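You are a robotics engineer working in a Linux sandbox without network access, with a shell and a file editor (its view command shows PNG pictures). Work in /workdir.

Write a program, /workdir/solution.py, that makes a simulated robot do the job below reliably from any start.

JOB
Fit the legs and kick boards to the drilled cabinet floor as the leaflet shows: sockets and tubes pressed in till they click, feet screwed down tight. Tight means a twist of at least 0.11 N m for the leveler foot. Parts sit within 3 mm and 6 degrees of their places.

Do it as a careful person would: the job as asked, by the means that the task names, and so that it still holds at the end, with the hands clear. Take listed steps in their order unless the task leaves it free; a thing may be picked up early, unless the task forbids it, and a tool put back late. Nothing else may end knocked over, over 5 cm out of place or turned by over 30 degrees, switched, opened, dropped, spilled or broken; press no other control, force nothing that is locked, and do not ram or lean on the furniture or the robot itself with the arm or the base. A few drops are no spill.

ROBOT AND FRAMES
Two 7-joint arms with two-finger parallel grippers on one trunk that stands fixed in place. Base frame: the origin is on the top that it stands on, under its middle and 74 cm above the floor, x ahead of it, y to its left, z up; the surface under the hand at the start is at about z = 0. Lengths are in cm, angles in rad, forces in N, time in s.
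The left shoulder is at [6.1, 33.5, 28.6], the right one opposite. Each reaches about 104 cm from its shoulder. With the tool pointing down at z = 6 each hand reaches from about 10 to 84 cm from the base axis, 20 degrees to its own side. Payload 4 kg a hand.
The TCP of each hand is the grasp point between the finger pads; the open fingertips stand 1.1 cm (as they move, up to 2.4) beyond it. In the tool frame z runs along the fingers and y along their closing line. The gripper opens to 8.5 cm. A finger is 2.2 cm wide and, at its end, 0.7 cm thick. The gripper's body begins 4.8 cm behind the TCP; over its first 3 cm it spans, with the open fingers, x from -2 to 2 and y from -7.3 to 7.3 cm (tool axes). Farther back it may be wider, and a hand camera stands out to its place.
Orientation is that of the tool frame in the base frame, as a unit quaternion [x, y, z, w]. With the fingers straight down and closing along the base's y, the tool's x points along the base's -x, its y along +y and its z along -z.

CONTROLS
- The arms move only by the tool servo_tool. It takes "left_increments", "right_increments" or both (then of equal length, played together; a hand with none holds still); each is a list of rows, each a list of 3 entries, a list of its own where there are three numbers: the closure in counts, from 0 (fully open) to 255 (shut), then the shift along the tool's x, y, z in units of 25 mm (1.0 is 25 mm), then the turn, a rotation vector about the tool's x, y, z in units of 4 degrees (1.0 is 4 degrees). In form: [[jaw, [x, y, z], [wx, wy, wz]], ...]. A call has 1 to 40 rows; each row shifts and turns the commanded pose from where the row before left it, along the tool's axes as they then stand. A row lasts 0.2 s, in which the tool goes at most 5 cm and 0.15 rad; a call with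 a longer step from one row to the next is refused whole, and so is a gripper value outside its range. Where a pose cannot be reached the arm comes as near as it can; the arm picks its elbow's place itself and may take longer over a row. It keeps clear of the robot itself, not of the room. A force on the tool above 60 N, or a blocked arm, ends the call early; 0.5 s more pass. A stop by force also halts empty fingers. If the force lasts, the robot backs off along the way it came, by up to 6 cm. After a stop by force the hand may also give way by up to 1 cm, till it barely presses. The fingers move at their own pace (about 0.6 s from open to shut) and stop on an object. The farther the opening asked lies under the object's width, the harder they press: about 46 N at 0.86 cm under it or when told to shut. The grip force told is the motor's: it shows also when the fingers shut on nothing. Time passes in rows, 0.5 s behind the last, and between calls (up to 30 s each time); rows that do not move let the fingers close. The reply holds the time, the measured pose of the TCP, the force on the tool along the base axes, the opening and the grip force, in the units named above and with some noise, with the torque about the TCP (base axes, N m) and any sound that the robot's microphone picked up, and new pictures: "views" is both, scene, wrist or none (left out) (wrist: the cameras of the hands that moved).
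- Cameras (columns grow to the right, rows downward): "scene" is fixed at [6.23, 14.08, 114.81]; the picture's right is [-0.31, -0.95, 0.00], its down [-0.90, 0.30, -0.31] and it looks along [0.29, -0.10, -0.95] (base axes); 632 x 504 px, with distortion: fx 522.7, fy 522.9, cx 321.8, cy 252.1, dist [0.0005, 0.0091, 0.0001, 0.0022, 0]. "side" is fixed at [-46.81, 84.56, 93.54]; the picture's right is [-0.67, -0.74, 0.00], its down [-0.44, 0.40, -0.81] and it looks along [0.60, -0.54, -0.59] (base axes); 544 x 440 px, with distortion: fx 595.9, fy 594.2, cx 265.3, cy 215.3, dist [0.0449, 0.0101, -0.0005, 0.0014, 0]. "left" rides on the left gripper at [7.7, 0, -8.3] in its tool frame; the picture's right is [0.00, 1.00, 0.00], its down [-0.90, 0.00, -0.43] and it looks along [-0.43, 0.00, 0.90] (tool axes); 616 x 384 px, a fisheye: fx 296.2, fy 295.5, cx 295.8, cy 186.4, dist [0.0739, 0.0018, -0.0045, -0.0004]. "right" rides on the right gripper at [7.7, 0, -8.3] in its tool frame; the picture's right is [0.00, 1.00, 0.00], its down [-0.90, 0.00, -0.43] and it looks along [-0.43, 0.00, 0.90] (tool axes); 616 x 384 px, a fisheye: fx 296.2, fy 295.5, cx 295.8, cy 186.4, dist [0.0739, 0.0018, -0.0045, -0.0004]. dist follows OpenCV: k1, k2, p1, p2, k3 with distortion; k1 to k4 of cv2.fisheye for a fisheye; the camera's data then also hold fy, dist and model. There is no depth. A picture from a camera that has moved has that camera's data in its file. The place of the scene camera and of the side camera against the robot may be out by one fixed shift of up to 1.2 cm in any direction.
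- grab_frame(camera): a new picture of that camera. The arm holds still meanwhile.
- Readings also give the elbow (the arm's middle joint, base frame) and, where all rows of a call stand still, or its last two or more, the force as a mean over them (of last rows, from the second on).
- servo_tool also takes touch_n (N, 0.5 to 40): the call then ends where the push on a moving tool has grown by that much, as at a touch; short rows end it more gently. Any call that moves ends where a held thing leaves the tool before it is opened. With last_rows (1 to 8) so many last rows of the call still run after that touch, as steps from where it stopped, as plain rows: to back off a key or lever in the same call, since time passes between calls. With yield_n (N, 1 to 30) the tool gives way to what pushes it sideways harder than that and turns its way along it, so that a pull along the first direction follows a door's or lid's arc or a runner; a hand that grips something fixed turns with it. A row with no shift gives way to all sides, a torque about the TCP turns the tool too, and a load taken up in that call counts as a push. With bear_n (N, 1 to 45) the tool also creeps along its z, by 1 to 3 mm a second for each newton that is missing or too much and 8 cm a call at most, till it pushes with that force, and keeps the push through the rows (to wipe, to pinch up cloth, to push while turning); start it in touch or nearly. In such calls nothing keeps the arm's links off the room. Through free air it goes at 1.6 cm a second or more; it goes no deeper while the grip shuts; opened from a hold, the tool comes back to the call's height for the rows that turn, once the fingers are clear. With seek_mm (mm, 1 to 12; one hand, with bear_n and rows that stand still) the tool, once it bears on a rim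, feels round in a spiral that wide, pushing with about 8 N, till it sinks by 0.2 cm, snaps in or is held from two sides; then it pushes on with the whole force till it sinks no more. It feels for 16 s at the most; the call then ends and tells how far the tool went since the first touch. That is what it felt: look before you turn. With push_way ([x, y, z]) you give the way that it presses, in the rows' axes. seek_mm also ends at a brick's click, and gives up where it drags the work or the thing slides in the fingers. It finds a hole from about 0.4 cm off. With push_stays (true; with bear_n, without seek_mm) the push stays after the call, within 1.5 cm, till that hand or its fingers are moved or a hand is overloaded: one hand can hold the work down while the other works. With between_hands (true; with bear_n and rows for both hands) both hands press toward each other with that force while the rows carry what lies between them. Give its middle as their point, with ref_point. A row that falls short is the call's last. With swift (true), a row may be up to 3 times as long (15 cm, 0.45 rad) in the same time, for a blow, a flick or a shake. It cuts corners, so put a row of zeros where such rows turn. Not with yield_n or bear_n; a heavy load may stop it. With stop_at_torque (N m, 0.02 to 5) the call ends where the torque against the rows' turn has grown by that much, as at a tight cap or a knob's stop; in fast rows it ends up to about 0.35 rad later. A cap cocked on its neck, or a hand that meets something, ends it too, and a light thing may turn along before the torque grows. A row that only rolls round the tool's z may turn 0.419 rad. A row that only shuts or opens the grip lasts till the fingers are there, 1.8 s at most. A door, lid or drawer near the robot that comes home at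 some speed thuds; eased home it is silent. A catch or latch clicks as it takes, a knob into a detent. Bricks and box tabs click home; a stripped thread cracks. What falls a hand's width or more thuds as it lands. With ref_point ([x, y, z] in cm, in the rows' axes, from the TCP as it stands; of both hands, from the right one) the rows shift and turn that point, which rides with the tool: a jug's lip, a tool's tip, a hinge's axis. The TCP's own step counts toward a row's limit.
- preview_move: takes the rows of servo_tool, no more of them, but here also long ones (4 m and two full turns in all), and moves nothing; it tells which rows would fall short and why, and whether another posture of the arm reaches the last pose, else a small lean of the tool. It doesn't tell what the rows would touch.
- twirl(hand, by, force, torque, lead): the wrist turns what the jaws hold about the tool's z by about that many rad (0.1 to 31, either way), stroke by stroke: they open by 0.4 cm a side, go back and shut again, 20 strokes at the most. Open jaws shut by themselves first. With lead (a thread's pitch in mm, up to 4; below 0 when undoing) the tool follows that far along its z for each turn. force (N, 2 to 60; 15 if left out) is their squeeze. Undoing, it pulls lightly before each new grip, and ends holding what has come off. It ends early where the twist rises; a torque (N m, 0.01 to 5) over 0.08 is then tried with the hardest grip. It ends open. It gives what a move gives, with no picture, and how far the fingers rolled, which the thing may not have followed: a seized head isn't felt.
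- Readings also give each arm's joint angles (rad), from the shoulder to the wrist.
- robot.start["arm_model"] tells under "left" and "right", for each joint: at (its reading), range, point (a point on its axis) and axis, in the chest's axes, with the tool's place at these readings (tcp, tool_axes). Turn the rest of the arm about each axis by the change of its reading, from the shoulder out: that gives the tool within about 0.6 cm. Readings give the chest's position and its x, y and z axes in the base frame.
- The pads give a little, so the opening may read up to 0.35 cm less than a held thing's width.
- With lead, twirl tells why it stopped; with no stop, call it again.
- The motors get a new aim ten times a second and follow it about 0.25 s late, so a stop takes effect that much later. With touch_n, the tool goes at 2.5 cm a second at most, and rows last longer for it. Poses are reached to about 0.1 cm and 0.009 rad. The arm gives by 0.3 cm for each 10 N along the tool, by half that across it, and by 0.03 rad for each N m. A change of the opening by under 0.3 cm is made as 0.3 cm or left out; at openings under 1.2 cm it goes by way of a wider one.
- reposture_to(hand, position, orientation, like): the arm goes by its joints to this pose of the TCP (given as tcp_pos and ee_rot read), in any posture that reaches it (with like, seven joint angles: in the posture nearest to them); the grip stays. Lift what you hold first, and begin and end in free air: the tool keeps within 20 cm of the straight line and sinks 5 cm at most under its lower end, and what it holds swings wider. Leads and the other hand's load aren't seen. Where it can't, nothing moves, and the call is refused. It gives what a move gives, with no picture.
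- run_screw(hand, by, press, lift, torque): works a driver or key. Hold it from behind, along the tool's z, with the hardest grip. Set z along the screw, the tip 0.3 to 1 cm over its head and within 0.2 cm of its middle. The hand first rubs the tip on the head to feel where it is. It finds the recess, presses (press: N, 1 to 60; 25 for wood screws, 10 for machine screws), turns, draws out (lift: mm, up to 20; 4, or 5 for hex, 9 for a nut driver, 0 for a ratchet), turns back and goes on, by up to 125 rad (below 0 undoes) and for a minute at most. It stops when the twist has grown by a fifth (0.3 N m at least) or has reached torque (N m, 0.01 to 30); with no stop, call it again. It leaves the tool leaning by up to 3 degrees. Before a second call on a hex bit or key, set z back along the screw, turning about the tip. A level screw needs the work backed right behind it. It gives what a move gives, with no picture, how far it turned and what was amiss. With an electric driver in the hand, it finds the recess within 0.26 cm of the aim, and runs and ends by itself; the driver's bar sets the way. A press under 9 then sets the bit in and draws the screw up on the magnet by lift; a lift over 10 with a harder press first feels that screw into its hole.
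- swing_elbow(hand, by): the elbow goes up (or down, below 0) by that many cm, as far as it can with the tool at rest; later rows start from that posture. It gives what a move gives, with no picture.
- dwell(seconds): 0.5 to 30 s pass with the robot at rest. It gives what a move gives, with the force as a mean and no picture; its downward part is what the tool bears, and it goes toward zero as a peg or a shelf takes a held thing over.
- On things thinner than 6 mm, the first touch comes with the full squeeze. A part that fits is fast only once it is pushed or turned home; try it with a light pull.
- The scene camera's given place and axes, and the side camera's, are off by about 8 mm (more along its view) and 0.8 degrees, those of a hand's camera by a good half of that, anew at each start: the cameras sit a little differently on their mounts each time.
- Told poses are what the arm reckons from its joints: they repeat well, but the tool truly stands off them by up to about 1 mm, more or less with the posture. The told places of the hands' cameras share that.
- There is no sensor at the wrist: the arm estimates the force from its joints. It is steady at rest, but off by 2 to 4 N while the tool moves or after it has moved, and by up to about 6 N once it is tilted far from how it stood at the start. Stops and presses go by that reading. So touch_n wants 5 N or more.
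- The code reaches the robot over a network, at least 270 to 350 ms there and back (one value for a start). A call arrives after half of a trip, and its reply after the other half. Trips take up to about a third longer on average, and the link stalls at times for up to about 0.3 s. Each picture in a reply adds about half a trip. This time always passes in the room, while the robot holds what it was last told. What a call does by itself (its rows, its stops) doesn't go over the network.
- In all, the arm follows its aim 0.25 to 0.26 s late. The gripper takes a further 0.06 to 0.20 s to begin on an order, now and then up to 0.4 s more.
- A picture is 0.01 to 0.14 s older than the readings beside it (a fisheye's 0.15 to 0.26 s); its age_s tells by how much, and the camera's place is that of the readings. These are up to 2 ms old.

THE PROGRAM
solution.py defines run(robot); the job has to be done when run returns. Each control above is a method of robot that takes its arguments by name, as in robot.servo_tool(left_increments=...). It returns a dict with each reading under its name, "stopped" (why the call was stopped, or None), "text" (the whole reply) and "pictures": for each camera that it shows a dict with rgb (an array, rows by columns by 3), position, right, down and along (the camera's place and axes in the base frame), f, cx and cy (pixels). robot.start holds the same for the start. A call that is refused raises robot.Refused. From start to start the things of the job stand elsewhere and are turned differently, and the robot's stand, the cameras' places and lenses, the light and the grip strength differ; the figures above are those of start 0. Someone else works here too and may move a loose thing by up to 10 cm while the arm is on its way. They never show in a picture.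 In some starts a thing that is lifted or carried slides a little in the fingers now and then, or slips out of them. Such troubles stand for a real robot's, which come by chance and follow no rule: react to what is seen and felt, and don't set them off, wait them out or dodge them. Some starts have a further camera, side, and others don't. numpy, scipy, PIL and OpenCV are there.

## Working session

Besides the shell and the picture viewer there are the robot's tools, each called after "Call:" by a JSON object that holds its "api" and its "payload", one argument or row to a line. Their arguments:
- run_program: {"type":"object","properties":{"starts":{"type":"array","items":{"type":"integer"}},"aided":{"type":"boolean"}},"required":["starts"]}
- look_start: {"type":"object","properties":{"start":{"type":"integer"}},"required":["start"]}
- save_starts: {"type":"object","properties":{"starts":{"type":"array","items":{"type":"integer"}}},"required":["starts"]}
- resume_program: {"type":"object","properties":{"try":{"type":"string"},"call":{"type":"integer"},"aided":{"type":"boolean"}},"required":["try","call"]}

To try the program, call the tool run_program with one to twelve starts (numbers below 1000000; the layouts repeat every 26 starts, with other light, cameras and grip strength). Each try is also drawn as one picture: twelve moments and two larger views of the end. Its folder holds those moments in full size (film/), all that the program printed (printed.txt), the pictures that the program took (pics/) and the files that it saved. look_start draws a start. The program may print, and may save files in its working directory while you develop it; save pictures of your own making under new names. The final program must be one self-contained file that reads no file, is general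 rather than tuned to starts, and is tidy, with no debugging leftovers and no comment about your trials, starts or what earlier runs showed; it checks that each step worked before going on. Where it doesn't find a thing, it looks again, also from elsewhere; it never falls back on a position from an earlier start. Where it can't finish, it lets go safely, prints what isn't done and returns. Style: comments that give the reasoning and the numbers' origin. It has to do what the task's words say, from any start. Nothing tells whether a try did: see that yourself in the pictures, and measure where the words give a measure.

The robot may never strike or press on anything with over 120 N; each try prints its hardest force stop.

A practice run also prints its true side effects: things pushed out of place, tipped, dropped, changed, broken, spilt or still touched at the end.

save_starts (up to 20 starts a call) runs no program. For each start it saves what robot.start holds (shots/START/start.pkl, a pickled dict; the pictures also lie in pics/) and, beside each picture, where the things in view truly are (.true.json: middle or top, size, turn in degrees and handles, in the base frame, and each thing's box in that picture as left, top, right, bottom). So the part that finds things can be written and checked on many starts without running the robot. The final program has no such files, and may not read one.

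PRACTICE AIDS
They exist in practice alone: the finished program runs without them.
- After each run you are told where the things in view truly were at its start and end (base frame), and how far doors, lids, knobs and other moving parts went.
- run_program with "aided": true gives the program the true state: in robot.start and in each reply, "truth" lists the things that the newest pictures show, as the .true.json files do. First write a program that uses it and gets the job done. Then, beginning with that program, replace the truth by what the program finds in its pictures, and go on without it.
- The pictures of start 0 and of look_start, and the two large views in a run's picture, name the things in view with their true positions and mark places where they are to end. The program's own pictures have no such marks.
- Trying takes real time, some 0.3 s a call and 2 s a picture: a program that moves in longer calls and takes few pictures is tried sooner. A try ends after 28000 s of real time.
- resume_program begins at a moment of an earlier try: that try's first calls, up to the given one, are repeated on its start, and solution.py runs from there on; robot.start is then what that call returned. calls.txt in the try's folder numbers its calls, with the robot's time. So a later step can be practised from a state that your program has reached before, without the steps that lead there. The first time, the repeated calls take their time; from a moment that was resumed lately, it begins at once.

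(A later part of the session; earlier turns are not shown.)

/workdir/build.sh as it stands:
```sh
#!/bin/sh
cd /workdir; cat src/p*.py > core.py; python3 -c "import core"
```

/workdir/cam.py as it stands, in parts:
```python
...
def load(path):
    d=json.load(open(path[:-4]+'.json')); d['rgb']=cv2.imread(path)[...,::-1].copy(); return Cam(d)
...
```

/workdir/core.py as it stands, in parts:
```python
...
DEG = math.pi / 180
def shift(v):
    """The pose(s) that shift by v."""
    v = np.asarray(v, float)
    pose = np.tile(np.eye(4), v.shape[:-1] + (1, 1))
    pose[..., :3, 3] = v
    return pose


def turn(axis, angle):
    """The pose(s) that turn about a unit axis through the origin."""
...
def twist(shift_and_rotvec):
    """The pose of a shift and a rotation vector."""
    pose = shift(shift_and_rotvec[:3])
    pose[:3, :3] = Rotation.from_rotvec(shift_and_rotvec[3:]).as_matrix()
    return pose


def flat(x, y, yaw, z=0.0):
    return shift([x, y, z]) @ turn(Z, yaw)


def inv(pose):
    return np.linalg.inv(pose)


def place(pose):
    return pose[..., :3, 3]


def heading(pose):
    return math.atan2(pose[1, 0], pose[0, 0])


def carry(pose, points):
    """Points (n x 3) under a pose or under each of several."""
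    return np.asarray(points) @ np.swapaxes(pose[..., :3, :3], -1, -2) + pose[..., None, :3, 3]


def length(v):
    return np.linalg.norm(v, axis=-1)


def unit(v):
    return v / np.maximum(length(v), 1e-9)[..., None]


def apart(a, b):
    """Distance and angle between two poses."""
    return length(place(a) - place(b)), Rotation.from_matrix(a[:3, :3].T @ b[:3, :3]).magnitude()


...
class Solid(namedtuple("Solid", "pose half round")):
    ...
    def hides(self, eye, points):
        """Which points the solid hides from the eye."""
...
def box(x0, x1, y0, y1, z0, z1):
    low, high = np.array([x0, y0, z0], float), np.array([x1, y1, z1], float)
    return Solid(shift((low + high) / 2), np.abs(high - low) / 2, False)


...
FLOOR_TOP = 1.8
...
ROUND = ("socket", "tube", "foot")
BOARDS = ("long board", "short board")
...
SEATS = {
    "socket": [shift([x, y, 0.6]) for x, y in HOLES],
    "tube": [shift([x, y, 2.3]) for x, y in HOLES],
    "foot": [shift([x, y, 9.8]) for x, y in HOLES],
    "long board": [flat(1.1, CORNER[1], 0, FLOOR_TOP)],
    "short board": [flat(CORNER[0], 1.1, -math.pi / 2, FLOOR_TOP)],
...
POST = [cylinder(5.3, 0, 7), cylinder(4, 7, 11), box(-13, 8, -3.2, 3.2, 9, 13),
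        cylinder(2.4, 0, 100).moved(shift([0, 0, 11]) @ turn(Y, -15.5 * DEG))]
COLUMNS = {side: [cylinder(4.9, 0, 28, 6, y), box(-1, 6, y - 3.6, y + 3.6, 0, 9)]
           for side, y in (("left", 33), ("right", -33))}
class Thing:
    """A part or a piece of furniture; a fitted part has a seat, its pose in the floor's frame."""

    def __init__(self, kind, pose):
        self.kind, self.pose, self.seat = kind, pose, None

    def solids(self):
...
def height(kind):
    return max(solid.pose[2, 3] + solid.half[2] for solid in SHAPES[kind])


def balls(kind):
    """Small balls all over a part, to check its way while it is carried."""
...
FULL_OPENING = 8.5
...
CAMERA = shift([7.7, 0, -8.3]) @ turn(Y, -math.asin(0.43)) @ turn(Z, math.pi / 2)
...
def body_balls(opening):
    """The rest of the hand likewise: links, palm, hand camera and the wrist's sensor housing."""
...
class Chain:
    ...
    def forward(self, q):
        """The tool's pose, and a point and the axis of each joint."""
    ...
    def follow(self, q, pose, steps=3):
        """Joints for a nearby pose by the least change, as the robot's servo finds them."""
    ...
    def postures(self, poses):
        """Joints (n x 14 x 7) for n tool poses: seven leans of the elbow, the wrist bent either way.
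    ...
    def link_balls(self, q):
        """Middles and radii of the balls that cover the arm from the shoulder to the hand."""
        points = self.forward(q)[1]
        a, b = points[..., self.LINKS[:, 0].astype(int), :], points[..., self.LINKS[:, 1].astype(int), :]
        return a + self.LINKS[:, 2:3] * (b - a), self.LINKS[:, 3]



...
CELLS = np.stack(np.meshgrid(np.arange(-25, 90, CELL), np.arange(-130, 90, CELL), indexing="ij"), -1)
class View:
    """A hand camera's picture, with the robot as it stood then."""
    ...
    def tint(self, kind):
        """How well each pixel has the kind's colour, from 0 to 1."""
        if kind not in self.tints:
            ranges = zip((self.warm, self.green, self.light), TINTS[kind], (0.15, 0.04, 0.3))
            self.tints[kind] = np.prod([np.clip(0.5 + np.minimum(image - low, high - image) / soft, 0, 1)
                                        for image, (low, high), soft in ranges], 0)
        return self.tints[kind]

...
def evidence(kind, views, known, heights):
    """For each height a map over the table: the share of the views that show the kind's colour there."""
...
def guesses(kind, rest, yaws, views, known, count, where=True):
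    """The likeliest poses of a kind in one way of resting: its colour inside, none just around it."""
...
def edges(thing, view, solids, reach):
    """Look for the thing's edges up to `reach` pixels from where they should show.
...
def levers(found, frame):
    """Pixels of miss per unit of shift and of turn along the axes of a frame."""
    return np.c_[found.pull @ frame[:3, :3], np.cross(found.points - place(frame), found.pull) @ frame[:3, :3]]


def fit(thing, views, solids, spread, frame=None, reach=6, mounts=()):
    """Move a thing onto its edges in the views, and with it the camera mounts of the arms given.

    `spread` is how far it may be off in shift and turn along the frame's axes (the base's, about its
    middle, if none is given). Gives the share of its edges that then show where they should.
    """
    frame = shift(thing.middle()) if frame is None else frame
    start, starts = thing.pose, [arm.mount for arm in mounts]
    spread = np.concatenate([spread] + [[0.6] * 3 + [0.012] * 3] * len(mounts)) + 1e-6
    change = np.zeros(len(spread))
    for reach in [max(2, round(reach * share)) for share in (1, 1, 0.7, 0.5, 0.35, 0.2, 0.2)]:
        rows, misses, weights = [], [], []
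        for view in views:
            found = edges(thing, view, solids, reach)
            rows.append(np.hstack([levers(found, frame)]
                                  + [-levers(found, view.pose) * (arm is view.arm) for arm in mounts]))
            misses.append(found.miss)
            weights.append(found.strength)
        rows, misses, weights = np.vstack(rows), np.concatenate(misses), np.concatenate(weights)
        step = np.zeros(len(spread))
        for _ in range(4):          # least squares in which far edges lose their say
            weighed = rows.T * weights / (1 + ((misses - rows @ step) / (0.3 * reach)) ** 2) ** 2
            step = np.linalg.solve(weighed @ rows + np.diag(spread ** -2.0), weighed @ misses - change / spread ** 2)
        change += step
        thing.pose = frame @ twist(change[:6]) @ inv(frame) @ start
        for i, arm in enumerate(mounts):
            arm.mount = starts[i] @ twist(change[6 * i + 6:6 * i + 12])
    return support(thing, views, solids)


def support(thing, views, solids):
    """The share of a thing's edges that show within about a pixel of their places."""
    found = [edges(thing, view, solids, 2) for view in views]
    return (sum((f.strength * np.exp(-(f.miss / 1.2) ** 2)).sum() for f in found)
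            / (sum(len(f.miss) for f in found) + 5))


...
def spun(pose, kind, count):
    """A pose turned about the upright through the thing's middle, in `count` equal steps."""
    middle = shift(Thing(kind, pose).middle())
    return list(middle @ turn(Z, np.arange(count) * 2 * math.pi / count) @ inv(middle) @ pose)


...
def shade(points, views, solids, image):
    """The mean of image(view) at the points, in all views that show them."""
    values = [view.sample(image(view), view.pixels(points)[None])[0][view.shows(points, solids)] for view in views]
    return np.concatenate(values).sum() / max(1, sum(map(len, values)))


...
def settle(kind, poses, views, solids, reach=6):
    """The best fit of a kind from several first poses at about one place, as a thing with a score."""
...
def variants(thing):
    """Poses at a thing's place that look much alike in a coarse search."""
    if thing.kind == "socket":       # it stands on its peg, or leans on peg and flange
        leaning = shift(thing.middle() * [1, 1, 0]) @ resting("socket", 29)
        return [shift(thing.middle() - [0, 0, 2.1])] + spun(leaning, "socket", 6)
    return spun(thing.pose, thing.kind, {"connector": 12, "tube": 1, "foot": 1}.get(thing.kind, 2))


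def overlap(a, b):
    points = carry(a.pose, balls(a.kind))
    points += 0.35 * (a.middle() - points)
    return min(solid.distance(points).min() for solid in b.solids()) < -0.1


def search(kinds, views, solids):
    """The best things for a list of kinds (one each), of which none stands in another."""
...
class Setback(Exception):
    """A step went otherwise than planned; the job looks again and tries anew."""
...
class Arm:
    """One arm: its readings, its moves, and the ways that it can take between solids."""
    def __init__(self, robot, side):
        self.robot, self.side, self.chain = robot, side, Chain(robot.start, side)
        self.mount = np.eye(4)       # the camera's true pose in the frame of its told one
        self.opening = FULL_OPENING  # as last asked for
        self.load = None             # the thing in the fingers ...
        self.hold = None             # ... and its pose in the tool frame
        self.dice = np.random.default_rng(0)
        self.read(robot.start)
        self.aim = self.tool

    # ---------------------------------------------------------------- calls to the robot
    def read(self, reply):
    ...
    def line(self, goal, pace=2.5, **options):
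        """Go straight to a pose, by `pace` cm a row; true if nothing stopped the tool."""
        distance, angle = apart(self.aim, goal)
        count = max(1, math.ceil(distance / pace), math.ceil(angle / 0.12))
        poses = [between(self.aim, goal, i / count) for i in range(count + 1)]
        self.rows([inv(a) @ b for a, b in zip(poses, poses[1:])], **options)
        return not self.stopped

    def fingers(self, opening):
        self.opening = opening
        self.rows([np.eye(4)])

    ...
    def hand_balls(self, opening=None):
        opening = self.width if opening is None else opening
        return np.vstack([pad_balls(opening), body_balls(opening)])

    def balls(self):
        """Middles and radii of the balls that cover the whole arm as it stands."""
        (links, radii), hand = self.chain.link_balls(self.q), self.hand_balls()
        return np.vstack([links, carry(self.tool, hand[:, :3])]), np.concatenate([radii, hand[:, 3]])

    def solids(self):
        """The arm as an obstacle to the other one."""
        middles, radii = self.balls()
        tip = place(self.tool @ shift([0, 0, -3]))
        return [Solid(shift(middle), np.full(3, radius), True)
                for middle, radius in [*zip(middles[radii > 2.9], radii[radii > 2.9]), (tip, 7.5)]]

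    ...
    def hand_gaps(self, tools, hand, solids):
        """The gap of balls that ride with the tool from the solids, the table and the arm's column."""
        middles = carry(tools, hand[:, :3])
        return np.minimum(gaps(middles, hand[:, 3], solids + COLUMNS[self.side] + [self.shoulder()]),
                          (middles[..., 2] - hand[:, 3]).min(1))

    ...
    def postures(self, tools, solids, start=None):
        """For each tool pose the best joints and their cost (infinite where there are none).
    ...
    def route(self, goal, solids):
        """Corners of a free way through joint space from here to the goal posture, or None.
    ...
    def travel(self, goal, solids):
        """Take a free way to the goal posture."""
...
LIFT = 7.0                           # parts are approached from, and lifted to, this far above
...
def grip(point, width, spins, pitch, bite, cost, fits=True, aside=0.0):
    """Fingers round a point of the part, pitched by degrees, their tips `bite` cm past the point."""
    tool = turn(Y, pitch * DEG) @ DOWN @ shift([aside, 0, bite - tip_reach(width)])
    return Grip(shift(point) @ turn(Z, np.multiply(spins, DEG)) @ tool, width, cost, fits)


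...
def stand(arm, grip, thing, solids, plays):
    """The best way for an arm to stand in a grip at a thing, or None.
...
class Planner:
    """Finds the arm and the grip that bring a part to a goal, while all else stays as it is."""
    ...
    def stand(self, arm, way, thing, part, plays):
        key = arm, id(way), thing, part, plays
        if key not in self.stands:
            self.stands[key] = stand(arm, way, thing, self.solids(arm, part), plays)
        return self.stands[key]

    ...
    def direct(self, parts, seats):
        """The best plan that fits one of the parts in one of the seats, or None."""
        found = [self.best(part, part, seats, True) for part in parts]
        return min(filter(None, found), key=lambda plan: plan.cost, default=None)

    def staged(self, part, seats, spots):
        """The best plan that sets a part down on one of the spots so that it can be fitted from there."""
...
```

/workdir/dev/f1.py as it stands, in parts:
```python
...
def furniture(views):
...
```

```bash
cd /workdir && python3 - <<'E'
s=open('src/p3_vision.py').read()
a=s.index('def fit(thing'); b=s.index('def support(')
s=s[:a]+'''def fit(thing, views, solids, spread, frame=None, reach=6, mounts=(), riders=()):
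    """Move a thing onto its edges in the views; its riders go along, and their edges count too.

    `spread` is how far it may be off in shift and turn along the frame's axes (the base's, about its
    middle, if none is given). The camera mounts of the arms given are fitted with it. Gives the share
    of its edges that then show where they should.
    """
    frame = shift(thing.middle()) if frame is None else frame
    group = {member: member.pose for member in (thing, *riders)}
    starts = [arm.mount for arm in mounts]
    spread = np.concatenate([spread] + [[0.6] * 3 + [0.012] * 3] * len(mounts)) + 1e-6
    change = np.zeros(len(spread))

    def cover(member):
        return solids + [solid for other in group if other is not member for solid in other.solids()]

    for reach in [max(2, round(reach * share)) for share in (1, 1, 0.7, 0.5, 0.35, 0.2, 0.2)]:
        rows, misses, weights = [], [], []
        for view, member in itertools.product(views, group):
            found = edges(member, view, cover(member), reach)
            rows.append(np.hstack([levers(found, frame)]
                                  + [-levers(found, view.pose) * (arm is view.arm) for arm in mounts]))
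            misses.append(found.miss)
            weights.append(found.strength)
        rows, misses, weights = np.vstack(rows), np.concatenate(misses), np.concatenate(weights)
        step = np.zeros(len(spread))
        for _ in range(4):          # least squares in which far edges lose their say
            weighed = rows.T * weights / (1 + ((misses - rows @ step) / (0.3 * reach)) ** 2) ** 2
            step = np.linalg.solve(weighed @ rows + np.diag(spread ** -2.0), weighed @ misses - change / spread ** 2)
        change += step
        for member, start in group.items():
            member.pose = frame @ twist(change[:6]) @ inv(frame) @ start
        for i, arm in enumerate(mounts):
            arm.mount = starts[i] @ twist(change[6 * i + 6:6 * i + 12])
    return support(thing, views, cover(thing))


'''+s[b:]
open('src/p3_vision.py','w').write(s)

s=open('src/p4_motion.py').read()
s=s.replace('''    def balls(self):
        """Middles and radii of the balls that cover the whole arm as it stands."""
        (links, radii), hand = self.chain.link_balls(self.q), self.hand_balls()
        return np.vstack([links, carry(self.tool, hand[:, :3])]), np.concatenate([radii, hand[:, 3]])

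    def solids(self):
        """The arm as an obstacle to the other one."""
        middles, radii = self.balls()
        tip = place(self.tool @ shift([0, 0, -3]))
''','''    def balls(self):
        """Middles and radii of the balls that cover the whole arm as it stands."""
        (links, radii), hand = self.chain.link_balls(self.q), self.hand_balls()
        return np.vstack([links, carry(self.tool, hand[:, :3])]), np.concatenate([radii, hand[:, 3]])

    def solids(self, q):
        """The arm in a posture, as an obstacle to the other one."""
        (links, radii), hand, tool = self.chain.link_balls(q), body_balls(FULL_OPENING), self.chain.forward(q)[0]
        middles, radii = np.vstack([links, carry(tool, hand[:, :3])]), np.concatenate([radii, hand[:, 3]])
        tip = place(tool @ shift([0, 0, -3]))
''')
s=s.replace('''        self.dice = np.random.default_rng(0)
''','''        self.dice = np.random.default_rng(0)
        # Parked, the hand hangs 43 cm up and well out to its own side.
        self.parked = np.array([0.9 if side == "left" else -0.9, -0.1, 0, 1.55, 0, 1.6, 0]) * self.chain.signs
''')
s=s.replace('''    def fingers(self, opening):''','''    def exactly(self, goal):
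        """Go to a pose and take out what the servo leaves over (up to 0.1 cm and 0.009 rad)."""
        self.line(goal, 1.0)
        for _ in range(3):
            distance, angle = apart(self.tool, goal)
            if self.stopped or distance + 10 * angle < 0.05:
                break
            self.line(goal @ inv(self.tool) @ self.aim)

    def rise(self, by, pace=2.0, **options):
        return self.line(shift(by * Z) @ self.aim, pace, **options)

    def bear(self, force, rows, **options):
        """Push straight down with a force, for so many rows."""
        self.rows([np.eye(4)] * rows, bear_n=force, push_way=(-self.tool[2, :3]).tolist(), **options)
        self.aim = self.tool

    def fingers(self, opening):''')
open('src/p4_motion.py','w').write(s)
E
sed -i 's/b\.solids()/b.solids(b.q)/g' dev/p*.py /tmp/p[1-5].py
cat > src/p6_job.py <<'E'


# ======================================================================== keeping track of the bench

def camera_on(point, bearing, slant, distance):
    """A camera that looks at a point, leaning toward the bearing by `slant` degrees (below 0: away)."""
    return (flat(*point[:2], bearing, point[2]) @ turn(Y, -slant * DEG) @ turn(X, math.pi)
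            @ turn(Z, math.pi / 2) @ shift([0, 0, -distance]))


def solids_of(things):
    return [solid for thing in things for solid in thing.solids()]


class Bench:
    """What is where, as the hand cameras have seen it."""

    def __init__(self, robot):
        self.robot = robot
        self.arms = [Arm(robot, "left"), Arm(robot, "right")]
        self.floor, self.furniture, self.parts = None, [], []
        # What is in the way but has no model. At first that is all up to the leaflet's height.
        self.blocks = [box(22, 120, -120, 120, 0, 29)]
        self.bare = None             # a map of where the table is bare

    def other(self, arm):
        return self.arms[arm is self.arms[0]]

    def fitted(self, kind=None):
        return [part for part in self.parts if part.seat is not None and kind in (None, part.kind)]

    def loose(self, kind):
        return [part for part in self.parts if part.seat is None and part.kind == kind]

    def things(self, *but):
        return [thing for thing in (self.floor, *self.furniture, *self.parts) if thing and thing not in but]

    def obstacles(self, arm, part=None, parked=False):
        other = self.other(arm)
        return (POST + COLUMNS[other.side] + other.solids(other.parked if parked else other.q)
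                + self.blocks + solids_of(self.things(part, arm.load)))

    def cover(self, *but):
        """What may hide a thing in a picture; the racks do not, as parts stand in them."""
        return solids_of(thing for thing in self.things(*but) if thing.kind != "racks")

    def park(self, arm):
        if np.abs(arm.q - arm.parked).max() > 0.2:
            arm.travel(arm.parked, self.obstacles(arm))

    def go(self, arm, q):
        self.park(self.other(arm))
        arm.travel(q, self.obstacles(arm))

    # ---------------------------------------------------------------- looking

    def look(self, arm):
        return View(self.robot.grab_frame(camera=arm.side)["pictures"][arm.side], arm, self.arms)

    def look_from(self, arms, cameras):
        """A list with a picture from the handiest of the camera poses (the first for choice), if any can be had."""
        tools, ways = np.array(cameras) @ inv(CAMERA), []
        for arm in arms:
            solids = self.obstacles(arm, parked=True)
            q, cost = arm.postures(tools, solids)
            cost[arm.hand_gaps(tools, arm.hand_balls(), solids) < 2] = np.inf
            ways += [(cost[i] + i / len(cost), arm, q[i]) for i in np.flatnonzero(np.isfinite(cost))]
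        for _, arm, q in sorted(ways, key=lambda way: way[0])[:3]:
            self.park(self.other(arm))
            if arm.route(q, self.obstacles(arm)) is not None:
                self.go(arm, q)
                return [self.look(arm)]
        return []

    def sweep(self, arm):
        """Four pictures from 45 cm that cover an arm's half of the bench."""
        side, views = 1 if arm.side == "left" else -1, []
        for x, y, bearing in ((27, 54, 150), (38, 42, 10), (42, 12, -30), (16, 12, -110)):
            views += self.look_from([arm], [camera_on([x, side * y, 45], side * (bearing + more) * DEG, slant, 0)
                                            for slant in (0, 10) for more in (0, -20, 20)])
        return views

    def circle(self, arm):
        """Three pictures of the floor with the hand turned differently, which tell how its camera sits."""
        middle, views = place(self.floor.pose @ shift([0, 0, FLOOR_TOP])), []
        bearing = math.atan2(*(middle - arm.chain.points[0])[1::-1])
        for aside in (-75, 0, 75):
            views += self.look_from([arm], [camera_on(middle, bearing + (aside + more) * DEG, 0, 40) @ shift([0, 3, 0])
                                            for more in (0, 15, -15, 30, -30)])
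        return views

    def survey(self):
        """Look over the whole bench, calibrate both hand cameras on the floor, and find everything."""
        for arm in self.arms:        # up and back first: the hands may start just over the leaflet
            back = unit((arm.chain.points[0] - place(arm.tool)) * [1, 1, 0])
            arm.line(shift(6 * back + max(0, 35 - arm.tool[2, 3]) * Z) @ arm.tool, 4)
        views = []
        for arm in self.arms[::-1]:
            views += self.sweep(arm)
            self.find_floor(views)
            views += self.circle(arm)
            self.find_floor(views)
        self.find_furniture(views)
        self.blocks = []
        self.find_parts(views)

    def find_floor(self, views):
        """Find the cabinet floor wherever it lies; its front is the side with the blue label."""
        mounts, found = {arm: arm.mount for arm in self.arms}, []
        for pose in guesses("floor", np.eye(4), np.arange(0, 180, 5) * DEG, views, [], 2):
            floor = Thing("floor", pose)
            for reach in (14, 5):
                score = fit(floor, views, [], [2, 2, 0, 0, 0, 0.1], reach=reach, mounts=self.arms)
            found.append((score, floor, [arm.mount for arm in self.arms]))
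            for arm in self.arms:
                arm.mount = mounts[arm]
        score, floor, mounts = max(found, key=lambda find: find[0], default=(0, None, None))
        if score < 0.4:
            raise Setback("the cabinet floor is not to be seen")
        for arm, mount in zip(self.arms, mounts):
            arm.mount = mount
        label = [(x, y, FLOOR_TOP) for x in range(-2, 6) for y in (-8, -7, -6, -5)]
        floor.pose = max(spun(floor.pose, "floor", 2),
                         key=lambda pose: shade(carry(pose, label), views, [], lambda view: view.tint("label")))
        self.floor = floor

    def find_furniture(self, views):
        """The racks, and the leaflets of this bench and the next."""
        self.furniture = []
        for kind, yaws, count, flips in (("racks", range(0, 180, 5), 1, 2), ("leaflet", range(-75, 76, 5), 3, 1)):
            for pose in guesses(kind, np.eye(4), np.multiply(yaws, DEG), views, [], count):
                things = [Thing(kind, pose) for pose in spun(pose, kind, flips)]
                for thing, reach in itertools.product(things, (14, 6)):
                    thing.score = fit(thing, views, [], [3, 3, 0, 0, 0, 0.15], reach=reach)
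                best = max(things, key=lambda thing: thing.score)
                if best.score > 0.45:
                    self.furniture.append(best)

    def find_parts(self, views):
        """Find the parts that are not known yet."""
        for kinds in (BOARDS, ("connector", *ROUND)):
            wanted = [kind for kind in kinds for _ in range(len(SEATS[kind]) - len(self.loose(kind) + self.fitted(kind)))]
            self.parts += search(wanted, views, self.cover()) if wanted else []
        if self.bare is None:
            self.bare = evidence("table", views, [], [0])[0] - evidence("racks", views, [], [1])[0]

    def refit_floor(self, view):
        """Find the floor, with what is fitted to it, in a picture from close by.

        The fit is free to take up the arm's own error, so that it holds for this hand as it stands.
        """
        floor, riders = self.floor, self.fitted()
        known = flat(*place(floor.pose)[:2], heading(floor.pose))
        for reach in (8, 20):
            floor.pose = known
            for part in riders:
                part.pose = known @ part.seat
            score = fit(floor, [view], self.cover(floor, *riders), [1, 1, 0.1, 0.003, 0.003, 0.05],
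                        reach=reach, riders=riders)
            if score > 0.45:
                return score
        raise Setback("the cabinet floor is not where it was")

    def refit_part(self, part, views):
        """Find a loose part near where it was, in pictures from close by; true if it is there."""
        cover = self.cover(part)
        found = settle(part.kind, [part.pose], views, cover, 8)
        if found.score < 0.55:
            found = max(found, settle(part.kind, variants(found), views, cover, 8), key=lambda thing: thing.score)
        part.score = found.score
        if found.score < 0.35:
            return False
        part.pose = found.pose
        return True

    def check_ends(self, tube):
        """Look at an end of a lying tube, and turn its pose about if the dark bore is not where it has it."""
        cover, cameras = self.cover(tube), []
        for slant, distance, more, end in itertools.product((50, 40), (22, 30), (0, -25, 25), (1, 0)):
            out = tube.pose[:3, 2] * (2 * end - 1)
            point = place(tube.pose @ shift([0, 0, 9.1 * end]))
            camera = camera_on(point, math.atan2(out[1], out[0]) + more * DEG, -slant, distance)
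            if not any(solid.hides(place(camera), point[None])[0] for solid in cover + POST):
                cameras.append(camera)
        views = self.look_from(self.arms, cameras)
        if not views or not self.refit_part(tube, views):
            raise Setback("a tube is not where it was")
        if (place(views[0].pose) - tube.middle()) @ tube.pose[:3, 2] < 0:
            tube.pose = tube.pose @ END_OVER
        tube.depth = self.bore_depth(tube, views)
        if tube.depth < 0.45:
            tube.pose = tube.pose @ END_OVER
        tube.checked = True

    def bore_depth(self, tube, views):
        """How much darker the middle of a tube's upper end is than its rim."""
        ring = turn(Z, np.arange(16) * math.pi / 8)[:, :3, 0]
        rim, middle = (shade(carry(tube.pose, radius * ring + 9.1 * Z), views, [], lambda view: view.light)
                       for radius in (1.2, 0.4))
        return rim - middle


END_OVER = shift([0, 0, 9.1]) @ turn(Y, math.pi)


# ======================================================================== the job

ORDER = ("socket", "tube", "long board", "connector", "short board", "foot")
# How far over its seat a part first meets what it goes into or over.
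ENTRY = {"socket": 1.2, "tube": 2.5, "long board": 6.2, "connector": 9.0, "short board": 9.0, "foot": 1.6}
TOUCH = 6                            # the force reading is off by up to 4 N while the tool moves


class Job(Bench):
    """The leaflet's steps."""

    def run(self):
        self.survey()
        self.assemble()

    def assemble(self):
        for kind in ORDER:
            for _ in range(12):
                if len(self.fitted(kind)) == len(SEATS[kind]):
                    break
                self.step(kind)

    def step(self, kind):
        for tube in self.loose("tube") if kind == "tube" else ():
            if abs(tube.pose[2, 2]) < 0.5 and not tube.checked:
                self.check_ends(tube)
        plan = self.choose(kind)
        if self.fetch(plan):
            if plan.goal.seat is None:
                self.set_down(plan)
            else:
                self.insert(plan)

    def seats(self, kind):
        """The free seats of a kind, as things."""
        free = [seat for seat in SEATS[kind] if not any(part.seat is seat for part in self.parts)]
        return [Thing(kind, self.floor.pose @ seat, seat) for seat in free]

    def spots(self, part):
        """Places to set a part down: the floor's middle, and bare table in good reach."""
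        cells = CELLS[::6, ::6].reshape(-1, 2)
        points = np.c_[cells, np.ones(len(cells))]
        room = np.min([solid.distance(points) for solid in
                       solids_of(self.things(part)) + POST + COLUMNS["left"] + COLUMNS["right"]], 0)
        bare = cv2.erode(self.bare, np.ones((19, 19)))[::6, ::6].ravel() > 0.5
        # With the fingers down, a hand reaches from 28 to 70 cm from its shoulder's axis.
        out = np.array([length(cells - arm.chain.points[0, :2]) for arm in self.arms])
        reach = np.minimum(np.minimum(out - 30, 66 - out), 5).clip(-10)
        worth = np.minimum(room, 10) + reach.max(0) + 0.3 * reach.min(0) - length(points - part.middle()) / 20
        worth[~bare | (room < 5)] = -np.inf
        spots = [place(self.floor.pose @ shift([0, 0, FLOOR_TOP]))]
        while len(spots) < 7 and np.isfinite(worth.max()):
            spots.append(points[worth.argmax()] * [1, 1, 0])
            worth[length(points - spots[-1]) < 12] = -np.inf
        return spots

    def choose(self, kind):
        planner = Planner(self.arms, lambda arm, part: self.obstacles(arm, part, parked=True))
        parts, seats = self.loose(kind), self.seats(kind)
        plan = planner.direct(parts, seats)
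        for part in parts:
            plan = plan or planner.staged(part, seats, self.spots(part))
        if not plan:
            raise Setback(f"no hand gets at a {kind}")
        return plan

    def above(self, arm, stand, by):
        """The posture with the tool that far over a stand."""
        q = stand.q
        for share in (0.25, 0.5, 0.75, 1):
            q = arm.chain.follow(q, shift(share * by * Z) @ stand.tool, 4)
        return q

    def fetch(self, plan):
        """Pick a part up, after a look at it from close by; false if that calls for a new plan."""
        arm, part = plan.arm, plan.part
        arm.fingers(plan.pick.opening)
        self.go(arm, self.above(arm, plan.pick, LIFT))
        before = part.pose
        if not self.refit_part(part, [self.look(arm)]):
            raise Setback(f"a {part.kind} is not where it was")
        moved = part.pose @ inv(before)
        if part.kind in ROUND:       # its spin about its own axis means nothing
            moved = swung(before, part.pose, part.kind)
        tool = moved @ plan.pick.tool
        distance, angle = apart(tool, plan.pick.tool)
        if distance > 1.0 or angle > 10 * DEG:
            return False
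        arm.line(shift(3.5 * Z) @ tool, 2.0)
        arm.exactly(shift(3.5 * Z) @ tool)
        if not arm.rise(-3.5, 0.5, touch_n=TOUCH + 2):
            raise Setback(f"the hand met something on its way to a {part.kind}")
        arm.fingers(0)
        if abs(arm.width - plan.grip.width + 0.1) > 0.4:
            raise Setback(f"the fingers missed a {part.kind}")
        # Closing, the fingers bring the part to their middle and square with their pads.
        arm.load, arm.hold = part, centred(inv(arm.tool) @ part.pose, inv(tool) @ part.pose, part.kind)
        arm.rise(LIFT)
        return True

    def set_down(self, plan):
        arm, part = plan.arm, plan.part
        self.go(arm, self.above(arm, plan.put, 4))
        self.refit_load(arm, self.look(arm))
        tool = self.tool_for(arm, plan.goal)
        arm.line(shift(1.0 * Z) @ tool, 1.0)
        arm.rise(-1.5, 0.1, touch_n=TOUCH)
        self.let_go(arm, plan.put.opening)

    def tool_for(self, arm, goal):
        """The tool pose that has the load at a goal."""
        if goal.kind in ROUND:
            return swung(arm.load.pose, goal.pose, goal.kind) @ arm.tool
        return goal.pose @ inv(arm.hold)

    def refit_load(self, arm, view):
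        """See how the load sits in the fingers: it can slide along the pads and turn between them."""
        part = arm.load
        part.score = fit(part, [view], self.cover(part), [0.3, 0.08, 0.15, 0.01, 0.06, 0.01], arm.tool, 10)
        arm.hold = inv(arm.tool) @ part.pose

    def let_go(self, arm, opening):
        arm.load = None
        arm.fingers(opening)
        arm.rise(LIFT)

    def insert(self, plan):
        arm, part, seat, entry = plan.arm, plan.part, plan.goal.seat, ENTRY[plan.part.kind]
        self.go(arm, self.above(arm, plan.put, entry + 2))
        view = self.look(arm)
        self.refit_load(arm, view)
        self.refit_floor(view)
        goal = Thing(part.kind, self.floor.pose @ seat)
        tool = self.tool_for(arm, goal)

        def left():
            return arm.tool[2, 3] - tool[2, 3]

        arm.exactly(shift((entry + 0.5) * Z) @ tool)
        arm.rise(-entry - 0.8, 0.15, touch_n=TOUCH)
        if left() > 0.6:
            arm.bear(15, 3, seek_mm=4)
        if part.kind in ("socket", "tube"):
            for force in (35, 45):
                arm.bear(force, 5)
                if "snap" in arm.text:
                    break
        self.let_go(arm, plan.put.opening)
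        part.seat, part.pose = seat, goal.pose
        self.refit_floor(self.look(arm))


def swung(before, after, kind):
    """The least motion that brings a round part's axis and middle from one pose to another."""
    axis = np.cross(before[:3, 2], after[:3, 2])
    swing = turn(unit(axis), math.atan2(length(axis), before[:3, 2] @ after[:3, 2]))
    return shift(Thing(kind, after).middle()) @ swing @ shift(-Thing(kind, before).middle())


def centred(measured, planned, kind):
    """A part's pose in the tool frame: along the pads as measured, across them as planned."""
    change = measured @ inv(planned)
    pitch = Rotation.from_matrix(change[:3, :3]).as_rotvec()[1]
    return shift(place(change) * [1, 0, 1]) @ turn(Y, pitch) @ planned


def run(robot):
    Job(robot).run()
E
python3 - <<'E'
s=open('/workdir/src/p1_shapes.py').read()
s=s.replace('''    def __init__(self, kind, pose):
        self.kind, self.pose, self.seat = kind, pose, None
''','''    def __init__(self, kind, pose, seat=None):
        self.kind, self.pose, self.seat = kind, pose, seat
        self.score = 0.0             # how well it matched the pictures
        self.checked = False         # of a tube: its open end is known
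''')
open('/workdir/src/p1_shapes.py','w').write(s)
E
./build.sh
cat > dev.py <<'E'
# development harness: logs every call, keeps checkpoints and picture states
import sys; sys.path.insert(0,'/workdir')
import core, pickle, traceback, re, time
from core import *
np.set_printoptions(precision=2,suppress=True,linewidth=200)
KIND={'drilled cabinet floor':'floor','long kick board':'long board','short kick board':'short board','corner connector':'connector','leveler socket':'socket','leveler tube':'tube','leveler foot':'foot'}
LOG=open('log.txt','w'); S=dict(n=0,t=0,truth=[],job=None,looks=[],depth=0)
def log(*a): print('  '*S['depth']+' '.join(str(x) for x in a),file=LOG,flush=True)
def rv(p): return Rotation.from_matrix(p[:3,:3]).as_rotvec()/DEG
class Proxy:
    def __init__(s,r): s.r=r; s.start=r.start; s.Refused=r.Refused
    def __getattr__(s,name):
        def f(**k):
            try: r=getattr(s.r,name)(**k)
            except s.Refused as e: log('REFUSED',name,e); raise
            S['n']+=1; S['t']=r.get('t',S['t']); S['last']=(name,k,r)
            if 'truth' in r and r['truth']: S['truth']=r['truth']
            return r
        return f
def vs(t):
    c=t.middle()
    if t.kind in BOARDS: c=place(t.pose@shift([0,2.35,4.5]))
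    if t.kind=='connector': c=place(t.pose@shift([.4,.4,4.5]))
    T=[u for u in S['truth'] if KIND.get(u['name'])==t.kind]
    s='%s %s tilt %.1f sc %.2f'%(t.kind,c,math.acos(np.clip(t.pose[2,2],-1,1))/DEG,t.score)
    if T:
        u=min(T,key=lambda u:length(c-u['centre'])); s+=' ERR %s ttilt %s'%(c-u['centre'],u.get('tilt'))
        if t.kind not in ROUND: s+=' dyaw %.1f'%((heading(t.pose)/DEG-u['yaw']+180)%360-180)
    return s
def wrap(cls,name,before=None,after=None,quiet=False):
    if not hasattr(cls,name): return
    f=getattr(cls,name)
    def g(self,*a,**k):
        x=before(self,*a,**k) if before else None
        if not quiet: log('>',name,*[getattr(v,'side',getattr(v,'kind',v if isinstance(v,(str,int,float)) else '')) for v in a]); S['depth']+=1
        try:
            r=f(self,*a,**k)
            if after: after(self,r,x,*a,**k)
            return r
        except Setback as e:
            if not getattr(e,'seen',0): log('!! SETBACK',e); e.seen=1
            raise
        finally:
            if not quiet: S['depth']-=1
    setattr(cls,name,g)
def called(arm,r,x,control,aim,**k):
    rows=k.get(arm.side+'_increments',[]); d=inv(arm.tool)@aim
    o={a:b for a,b in k.items() if a not in(arm.side+'_increments','hand','position','orientation','like','push_way')}
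    extra=[l for l in arm.text.split('\n') if re.search('heard|reach|felt|went|sank|stopp|twist|left the',l) and 'increments' not in l]
    log('#%d %.0fs %s %s%s %s'%(S['n'],S['t'],arm.side[0].upper(),control[:5],len(rows) or '',o or ''),'at',place(arm.tool),'off',place(aim)-place(arm.tool),rv(aim@inv(arm.tool)).round(1),'F',arm.force.round(1),'T',arm.torque,'w',arm.width,arm.stopped or '',' | '.join(extra)[:300])
wrap(Arm,'call',after=called,quiet=True)
def looked(job,v,x,arm):
    log('#%d look %d'%(S['n'],len(S['looks'])),arm.side)
    cv2.imwrite('look%03d.png'%len(S['looks']),v.rgb[...,::-1].astype(np.uint8))
    S['looks'].append(dict(n=S['n'],side=arm.side,picture={k:w for k,w in S['last'][2]['pictures'][arm.side].items() if k!='rgb'},truth=S['truth'],state=state(job)))
    pickle.dump(S['looks'][-1],open('look%03d.pkl'%(len(S['looks'])-1),'wb'))
def state(job):
    r=job.robot; job.robot=None
    for a in job.arms: a.robot=None
    b=pickle.dumps(job); job.robot=r
    for a in job.arms: a.robot=r
    return b
def restore(b,robot=None):
    job=pickle.loads(b); job.robot=robot
    for a in job.arms: a.robot=robot
    for p in job.parts:
        if p.seat is not None: p.seat=min(SEATS[p.kind],key=lambda s:length(place(s)-place(p.seat)))
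    return job
wrap(Job,'look',after=looked,quiet=True)
def checkpoint(job,*a):
    open('state%04d.pkl'%S['n'],'wb').write(state(job)); log('== checkpoint',S['n'],*a,'t',S['t'],'cpu %.0f'%time.process_time())
wrap(Job,'step',before=checkpoint)
wrap(Job,'survey',after=lambda j,r,x:[log(vs(t)) for t in j.things()])
wrap(Job,'choose',after=lambda j,p,x,*a:log('plan',p.arm.side,'cost %.1f grip %.1f'%(p.cost,p.grip.cost),p.part.middle(),'->',p.goal.middle(),'seat' if p.goal.seat is not None else 'STAGE','z',p.pick.tool[:3,2],p.put.tool[:3,2],'open',p.pick.opening,p.put.opening))
wrap(Job,'refit_part',after=lambda j,r,x,p,*a:log('part',vs(p),'moved',p.middle()-x),before=lambda j,p,*a:p.middle(),quiet=True)
wrap(Job,'refit_load',after=lambda j,r,x,a,*b:log('load',vs(a.load),'change',place(a.hold@inv(x)),rv(a.hold@inv(x)).round(1)),before=lambda j,a,*b:a.hold,quiet=True)
wrap(Job,'refit_floor',after=lambda j,r,x,*b:log('floor %.2f'%(r or 0),vs(j.floor),'change',place(j.floor.pose)-place(x),rv(j.floor.pose@inv(x))),before=lambda j,*b:j.floor.pose,quiet=True)
wrap(Job,'check_ends',after=lambda j,r,x,t:log('ends %.2f'%t.depth,t.pose[:3,2]))
for n in ('fetch','insert','set_down','screw','recover','find_again','finish','verify'): wrap(Job,n)
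def main(robot,resume=None,then=None):
    p=Proxy(robot)
    try:
        if resume:
            folder,n=resume; S['n']=n
            job=restore(open('/workdir/runs/%s/state%04d.pkl'%(folder,n),'rb').read(),p)
            (then or Job.assemble)(job)
        else:
            job=Job(p); (then or Job.run)(job)
    except Exception:
        log(traceback.format_exc()); print(traceback.format_exc()[-600:])
    print('t',S['t'],'calls',S['n'],'cpu %.0f'%time.process_time())
E
cat > solution.py <<'E'
import sys; sys.path.insert(0,'/workdir')
import dev, core
core.ORDER=core.ORDER[:2]
def run(robot): dev.main(robot)
E
```

```text
(no output)
```

Call:
{"api": "run_program", "payload": {
  "starts": [0,2,9],
  "aided": true
}}

```text
start 0: the program ran to its end; ended at 246 s after 113 calls; force stops 0; side effects: none; picture: runs/011_start0/film.png
truly, at the start (base frame, cm): drilled cabinet floor middle [26.2, 2.4, 0.9], turned 88.0 degrees; long kick board middle [35.4, 45.5, 4.5], turned -36.0 degrees; short kick board middle [37.5, 30.2, 4.5], turned 180.0 degrees; corner connector middle [36.9, 23.9, 4.5], turned -124.0 degrees; leveler socket middle [25.3, -22.6, 2.2], turned 46.0 degrees; leveler socket middle [35.7, -42.6, 2.1], turned 89.0 degrees; leveler socket middle [41.8, -19.5, 2.3], turned -90.0 degrees; leveler socket middle [50.4, -19.5, 2.3], turned -90.0 degrees; leveler tube middle [5.1, -20.8, 1.4], turned -64.0 degrees; leveler tube middle [45.8, 0.3, 1.4], turned 138.0 degrees; leveler tube middle [45.9, -41.3, 1.4], turned -36.0 degrees; leveler tube middle [53.8, -31.4, 4.6], turned 49.0 degrees; leveler foot middle [55.0, -39.9, 1.7], turned -106.0 degrees; leveler foot middle [45.2, -30.8, 1.7], turned 144.0 degrees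; leveler foot middle [8.2, -10.1, 1.7], turned -164.0 degrees; leveler foot middle [24.5, -47.3, 1.7], turned 69.0 degrees
truly, at the end (base frame, cm): drilled cabinet floor middle [26.1, 2.4, 0.9], turned 88.0 degrees; long kick board middle [35.4, 45.5, 4.5], turned -36.0 degrees; short kick board middle [37.5, 30.2, 4.5], turned 180.0 degrees; corner connector middle [36.9, 23.9, 4.5], turned -124.0 degrees; leveler socket middle [33.2, -7.4, 2.7], turned 27.0 degrees; leveler socket middle [19.0, 12.1, 2.7], turned 165.0 degrees; leveler socket middle [18.2, -6.8, 2.7], turned -77.0 degrees; leveler socket middle [34.0, 11.6, 2.7], turned -63.0 degrees; leveler tube middle [5.1, -20.8, 1.4], turned -64.0 degrees; leveler tube middle [45.8, 0.3, 1.4], turned 138.0 degrees; leveler tube middle [45.9, -41.3, 1.4], turned -36.0 degrees; leveler tube middle [53.8, -31.4, 4.6], turned 49.0 degrees; leveler foot middle [55.0, -39.9, 1.7], turned -106.0 degrees; leveler foot middle [45.2, -30.8, 1.7], turned 144.0 degrees; leveler foot middle [8.2, -10.1, 1.7], turned -164.0 degrees; leveler foot middle [24.5, -47.3, 1.7], turned 69.0 degrees
; (then or Job.run)(job)
                ~~~~~~~~~~~~~~~~~^^^^^
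  File "/workdir/core.py", line 1353, in run
    self.assemble()
    ~~~~~~~~~~~~~^^
  File "/workdir/core.py", line 1360, in assemble
    self.step(kind)
    ~~~~~~~~~^^^^^^
  File "/workdir/dev.py", line 37, in g
    r=f(self,*a,**k)
  File "/workdir/core.py", line 1365, in step
    self.check_ends(tube)
    ~~~~~~~~~~~~~~~^^^^^^
  File "/workdir/dev.py", line 37, in g
    r=f(self,*a,**k)
  File "/workdir/core.py", line 1321, in check_ends
    raise Setback("a tube is not where it was")
core.Setback: a tube is not where it was

t 245.0 calls 113 cpu 20

start 2: the program ran to its end; ended at 309 s after 154 calls; force stops 0; side effects: plinth tube0 is still touched; picture: runs/011_start2/film.png
truly, at the start (base frame, cm): drilled cabinet floor middle [37.1, 7.9, 0.9], turned 177.0 degrees; long kick board middle [28.8, 47.8, 4.5], turned 3.0 degrees; short kick board middle [35.8, 29.9, 4.5], turned -10.0 degrees; corner connector middle [15.8, -10.3, 4.5], turned -8.0 degrees; leveler socket middle [18.4, -17.9, 2.1], turned -141.0 degrees; leveler socket middle [13.3, 14.3, 2.1], turned -91.0 degrees; leveler socket middle [41.8, -19.5, 2.3], turned -90.0 degrees; leveler socket middle [47.7, -42.8, 2.1], turned -64.0 degrees; leveler tube middle [36.5, -13.1, 1.4], turned 136.0 degrees; leveler tube middle [26.5, -14.3, 1.4], turned -159.0 degrees; leveler tube middle [33.2, -27.5, 4.6], turned -5.0 degrees; leveler tube middle [22.1, -41.4, 1.4], turned -137.0 degrees; leveler foot middle [18.6, -30.2, 1.7], turned -120.0 degrees; leveler foot middle [41.0, -31.2, 1.7], turned 163.0 degrees; leveler foot middle [52.5, -24.0, 1.7], turned 71.0 degrees; leveler foot middle [39.2, -38.5, 1.8], turned 2.0 degrees
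truly, at the end (base frame, cm): drilled cabinet floor middle [36.9, 7.9, 0.9], turned 178.0 degrees; long kick board middle [28.8, 47.8, 4.5], turned 3.0 degrees; short kick board middle [35.8, 29.9, 4.5], turned -10.0 degrees; corner connector middle [15.8, -10.3, 4.5], turned -8.0 degrees; leveler socket middle [46.6, 15.1, 2.7], turned -79.0 degrees; leveler socket middle [27.6, 15.7, 2.7], turned -108.0 degrees; leveler socket middle [46.1, 0.1, 2.7], turned -92.0 degrees; leveler socket middle [27.1, 0.7, 2.7], turned 2.0 degrees; leveler tube middle [36.4, -13.2, 8.4], turned 47.0 degrees; leveler tube middle [26.5, -14.3, 1.4], turned -159.0 degrees; leveler tube middle [46.6, 15.1, 6.9], turned -87.0 degrees; leveler tube middle [22.1, -41.4, 1.4], turned -137.0 degrees; leveler foot middle [18.6, -30.2, 1.7], turned -120.0 degrees; leveler foot middle [41.0, -31.2, 1.7], turned 163.0 degrees; leveler foot middle [52.5, -24.0, 1.7], turned 71.0 degrees; leveler foot middle [39.2, -38.5, 1.8], turned 2.0 degrees
o", goal, hand=self.side, position=place(goal).tolist(),
    ~~~~~~~~~^^^^^^^^^^^^^^^^^^^^^^^^^^^^^^^^^^^^^^^^^^^^^^^^^^^^^^^^^^^^^^^^^^^^^
              orientation=Rotation.from_matrix(goal[:3, :3]).as_quat().tolist(), like=q.tolist())
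              ^^^^^^^^^^^^^^^^^^^^^^^^^^^^^^^^^^^^^^^^^^^^^^^^^^^^^^^^^^^^^^^^^^^^^^^^^^^^^^^^^^^
  File "/workdir/dev.py", line 37, in g
    r=f(self,*a,**k)
  File "/workdir/core.py", line 806, in call
    raise Setback(f"the {self.side} arm refuses a move: {refusal}") from None
core.Setback: the left arm refuses a move: it found no way there; nothing moved

t 308.4 calls 153 cpu 25

start 9: the program ran to its end; ended at 315 s after 148 calls; force stops 0; side effects: none; picture: runs/011_start9/film.png
truly, at the start (base frame, cm): drilled cabinet floor middle [32.2, 21.4, 0.9], turned -79.0 degrees; long kick board middle [32.5, 54.7, 4.5], turned 180.0 degrees; short kick board middle [32.5, 45.2, 4.5], turned 180.0 degrees; corner connector middle [8.4, 16.4, 4.5], turned 133.0 degrees; leveler socket middle [19.6, -4.5, 2.3], turned -90.0 degrees; leveler socket middle [5.1, -14.5, 2.1], turned -91.0 degrees; leveler socket middle [36.8, -4.5, 2.3], turned -90.0 degrees; leveler socket middle [45.4, -4.5, 2.3], turned -90.0 degrees; leveler tube middle [28.7, -8.5, 4.6], turned 103.0 degrees; leveler tube middle [49.2, -26.3, 1.4], turned -52.0 degrees; leveler tube middle [35.5, -29.7, 1.4], turned 173.0 degrees; leveler tube middle [45.4, -12.5, 4.6], turned -90.0 degrees; leveler foot middle [12.4, -23.0, 1.7], turned -165.0 degrees; leveler foot middle [8.8, 6.1, 1.7], turned -45.0 degrees; leveler foot middle [29.7, -16.2, 1.7], turned -133.0 degrees; leveler foot middle [24.3, -32.8, 1.7], turned -101.0 degrees
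truly, at the end (base frame, cm): drilled cabinet floor middle [32.2, 21.4, 0.9], turned -79.0 degrees; long kick board middle [32.5, 54.7, 4.5], turned 180.0 degrees; short kick board middle [32.5, 45.2, 4.5], turned 180.0 degrees; corner connector middle [8.4, 16.4, 4.5], turned 133.0 degrees; leveler socket middle [23.0, 29.2, 2.7], turned -109.0 degrees; leveler socket middle [41.4, 13.5, 2.7], turned -53.0 degrees; leveler socket middle [37.7, 32.2, 2.7], turned 41.0 degrees; leveler socket middle [26.7, 10.6, 2.7], turned 177.0 degrees; leveler tube middle [28.7, -8.5, 4.6], turned 103.0 degrees; leveler tube middle [49.2, -26.3, 1.4], turned -52.0 degrees; leveler tube middle [35.5, -29.7, 1.4], turned 173.0 degrees; leveler tube middle [41.4, 13.5, 6.9], turned -109.0 degrees; leveler foot middle [12.4, -23.0, 1.7], turned -165.0 degrees; leveler foot middle [8.8, 6.1, 1.7], turned -45.0 degrees; leveler foot middle [29.7, -16.2, 1.7], turned -133.0 degrees; leveler foot middle [24.3, -32.8, 1.7], turned -101.0 degrees
; (then or Job.run)(job)
                ~~~~~~~~~~~~~~~~~^^^^^
  File "/workdir/core.py", line 1353, in run
    self.assemble()
    ~~~~~~~~~~~~~^^
  File "/workdir/core.py", line 1360, in assemble
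    self.step(kind)
    ~~~~~~~~~^^^^^^
  File "/workdir/dev.py", line 37, in g
    r=f(self,*a,**k)
  File "/workdir/core.py", line 1367, in step
    if self.fetch(plan):
       ~~~~~~~~~~^^^^^^
  File "/workdir/dev.py", line 37, in g
    r=f(self,*a,**k)
  File "/workdir/core.py", line 1420, in fetch
    raise Setback(f"a {part.kind} is not where it was")
core.Setback: a tube is not where it was

t 313.9 calls 148 cpu 23
```

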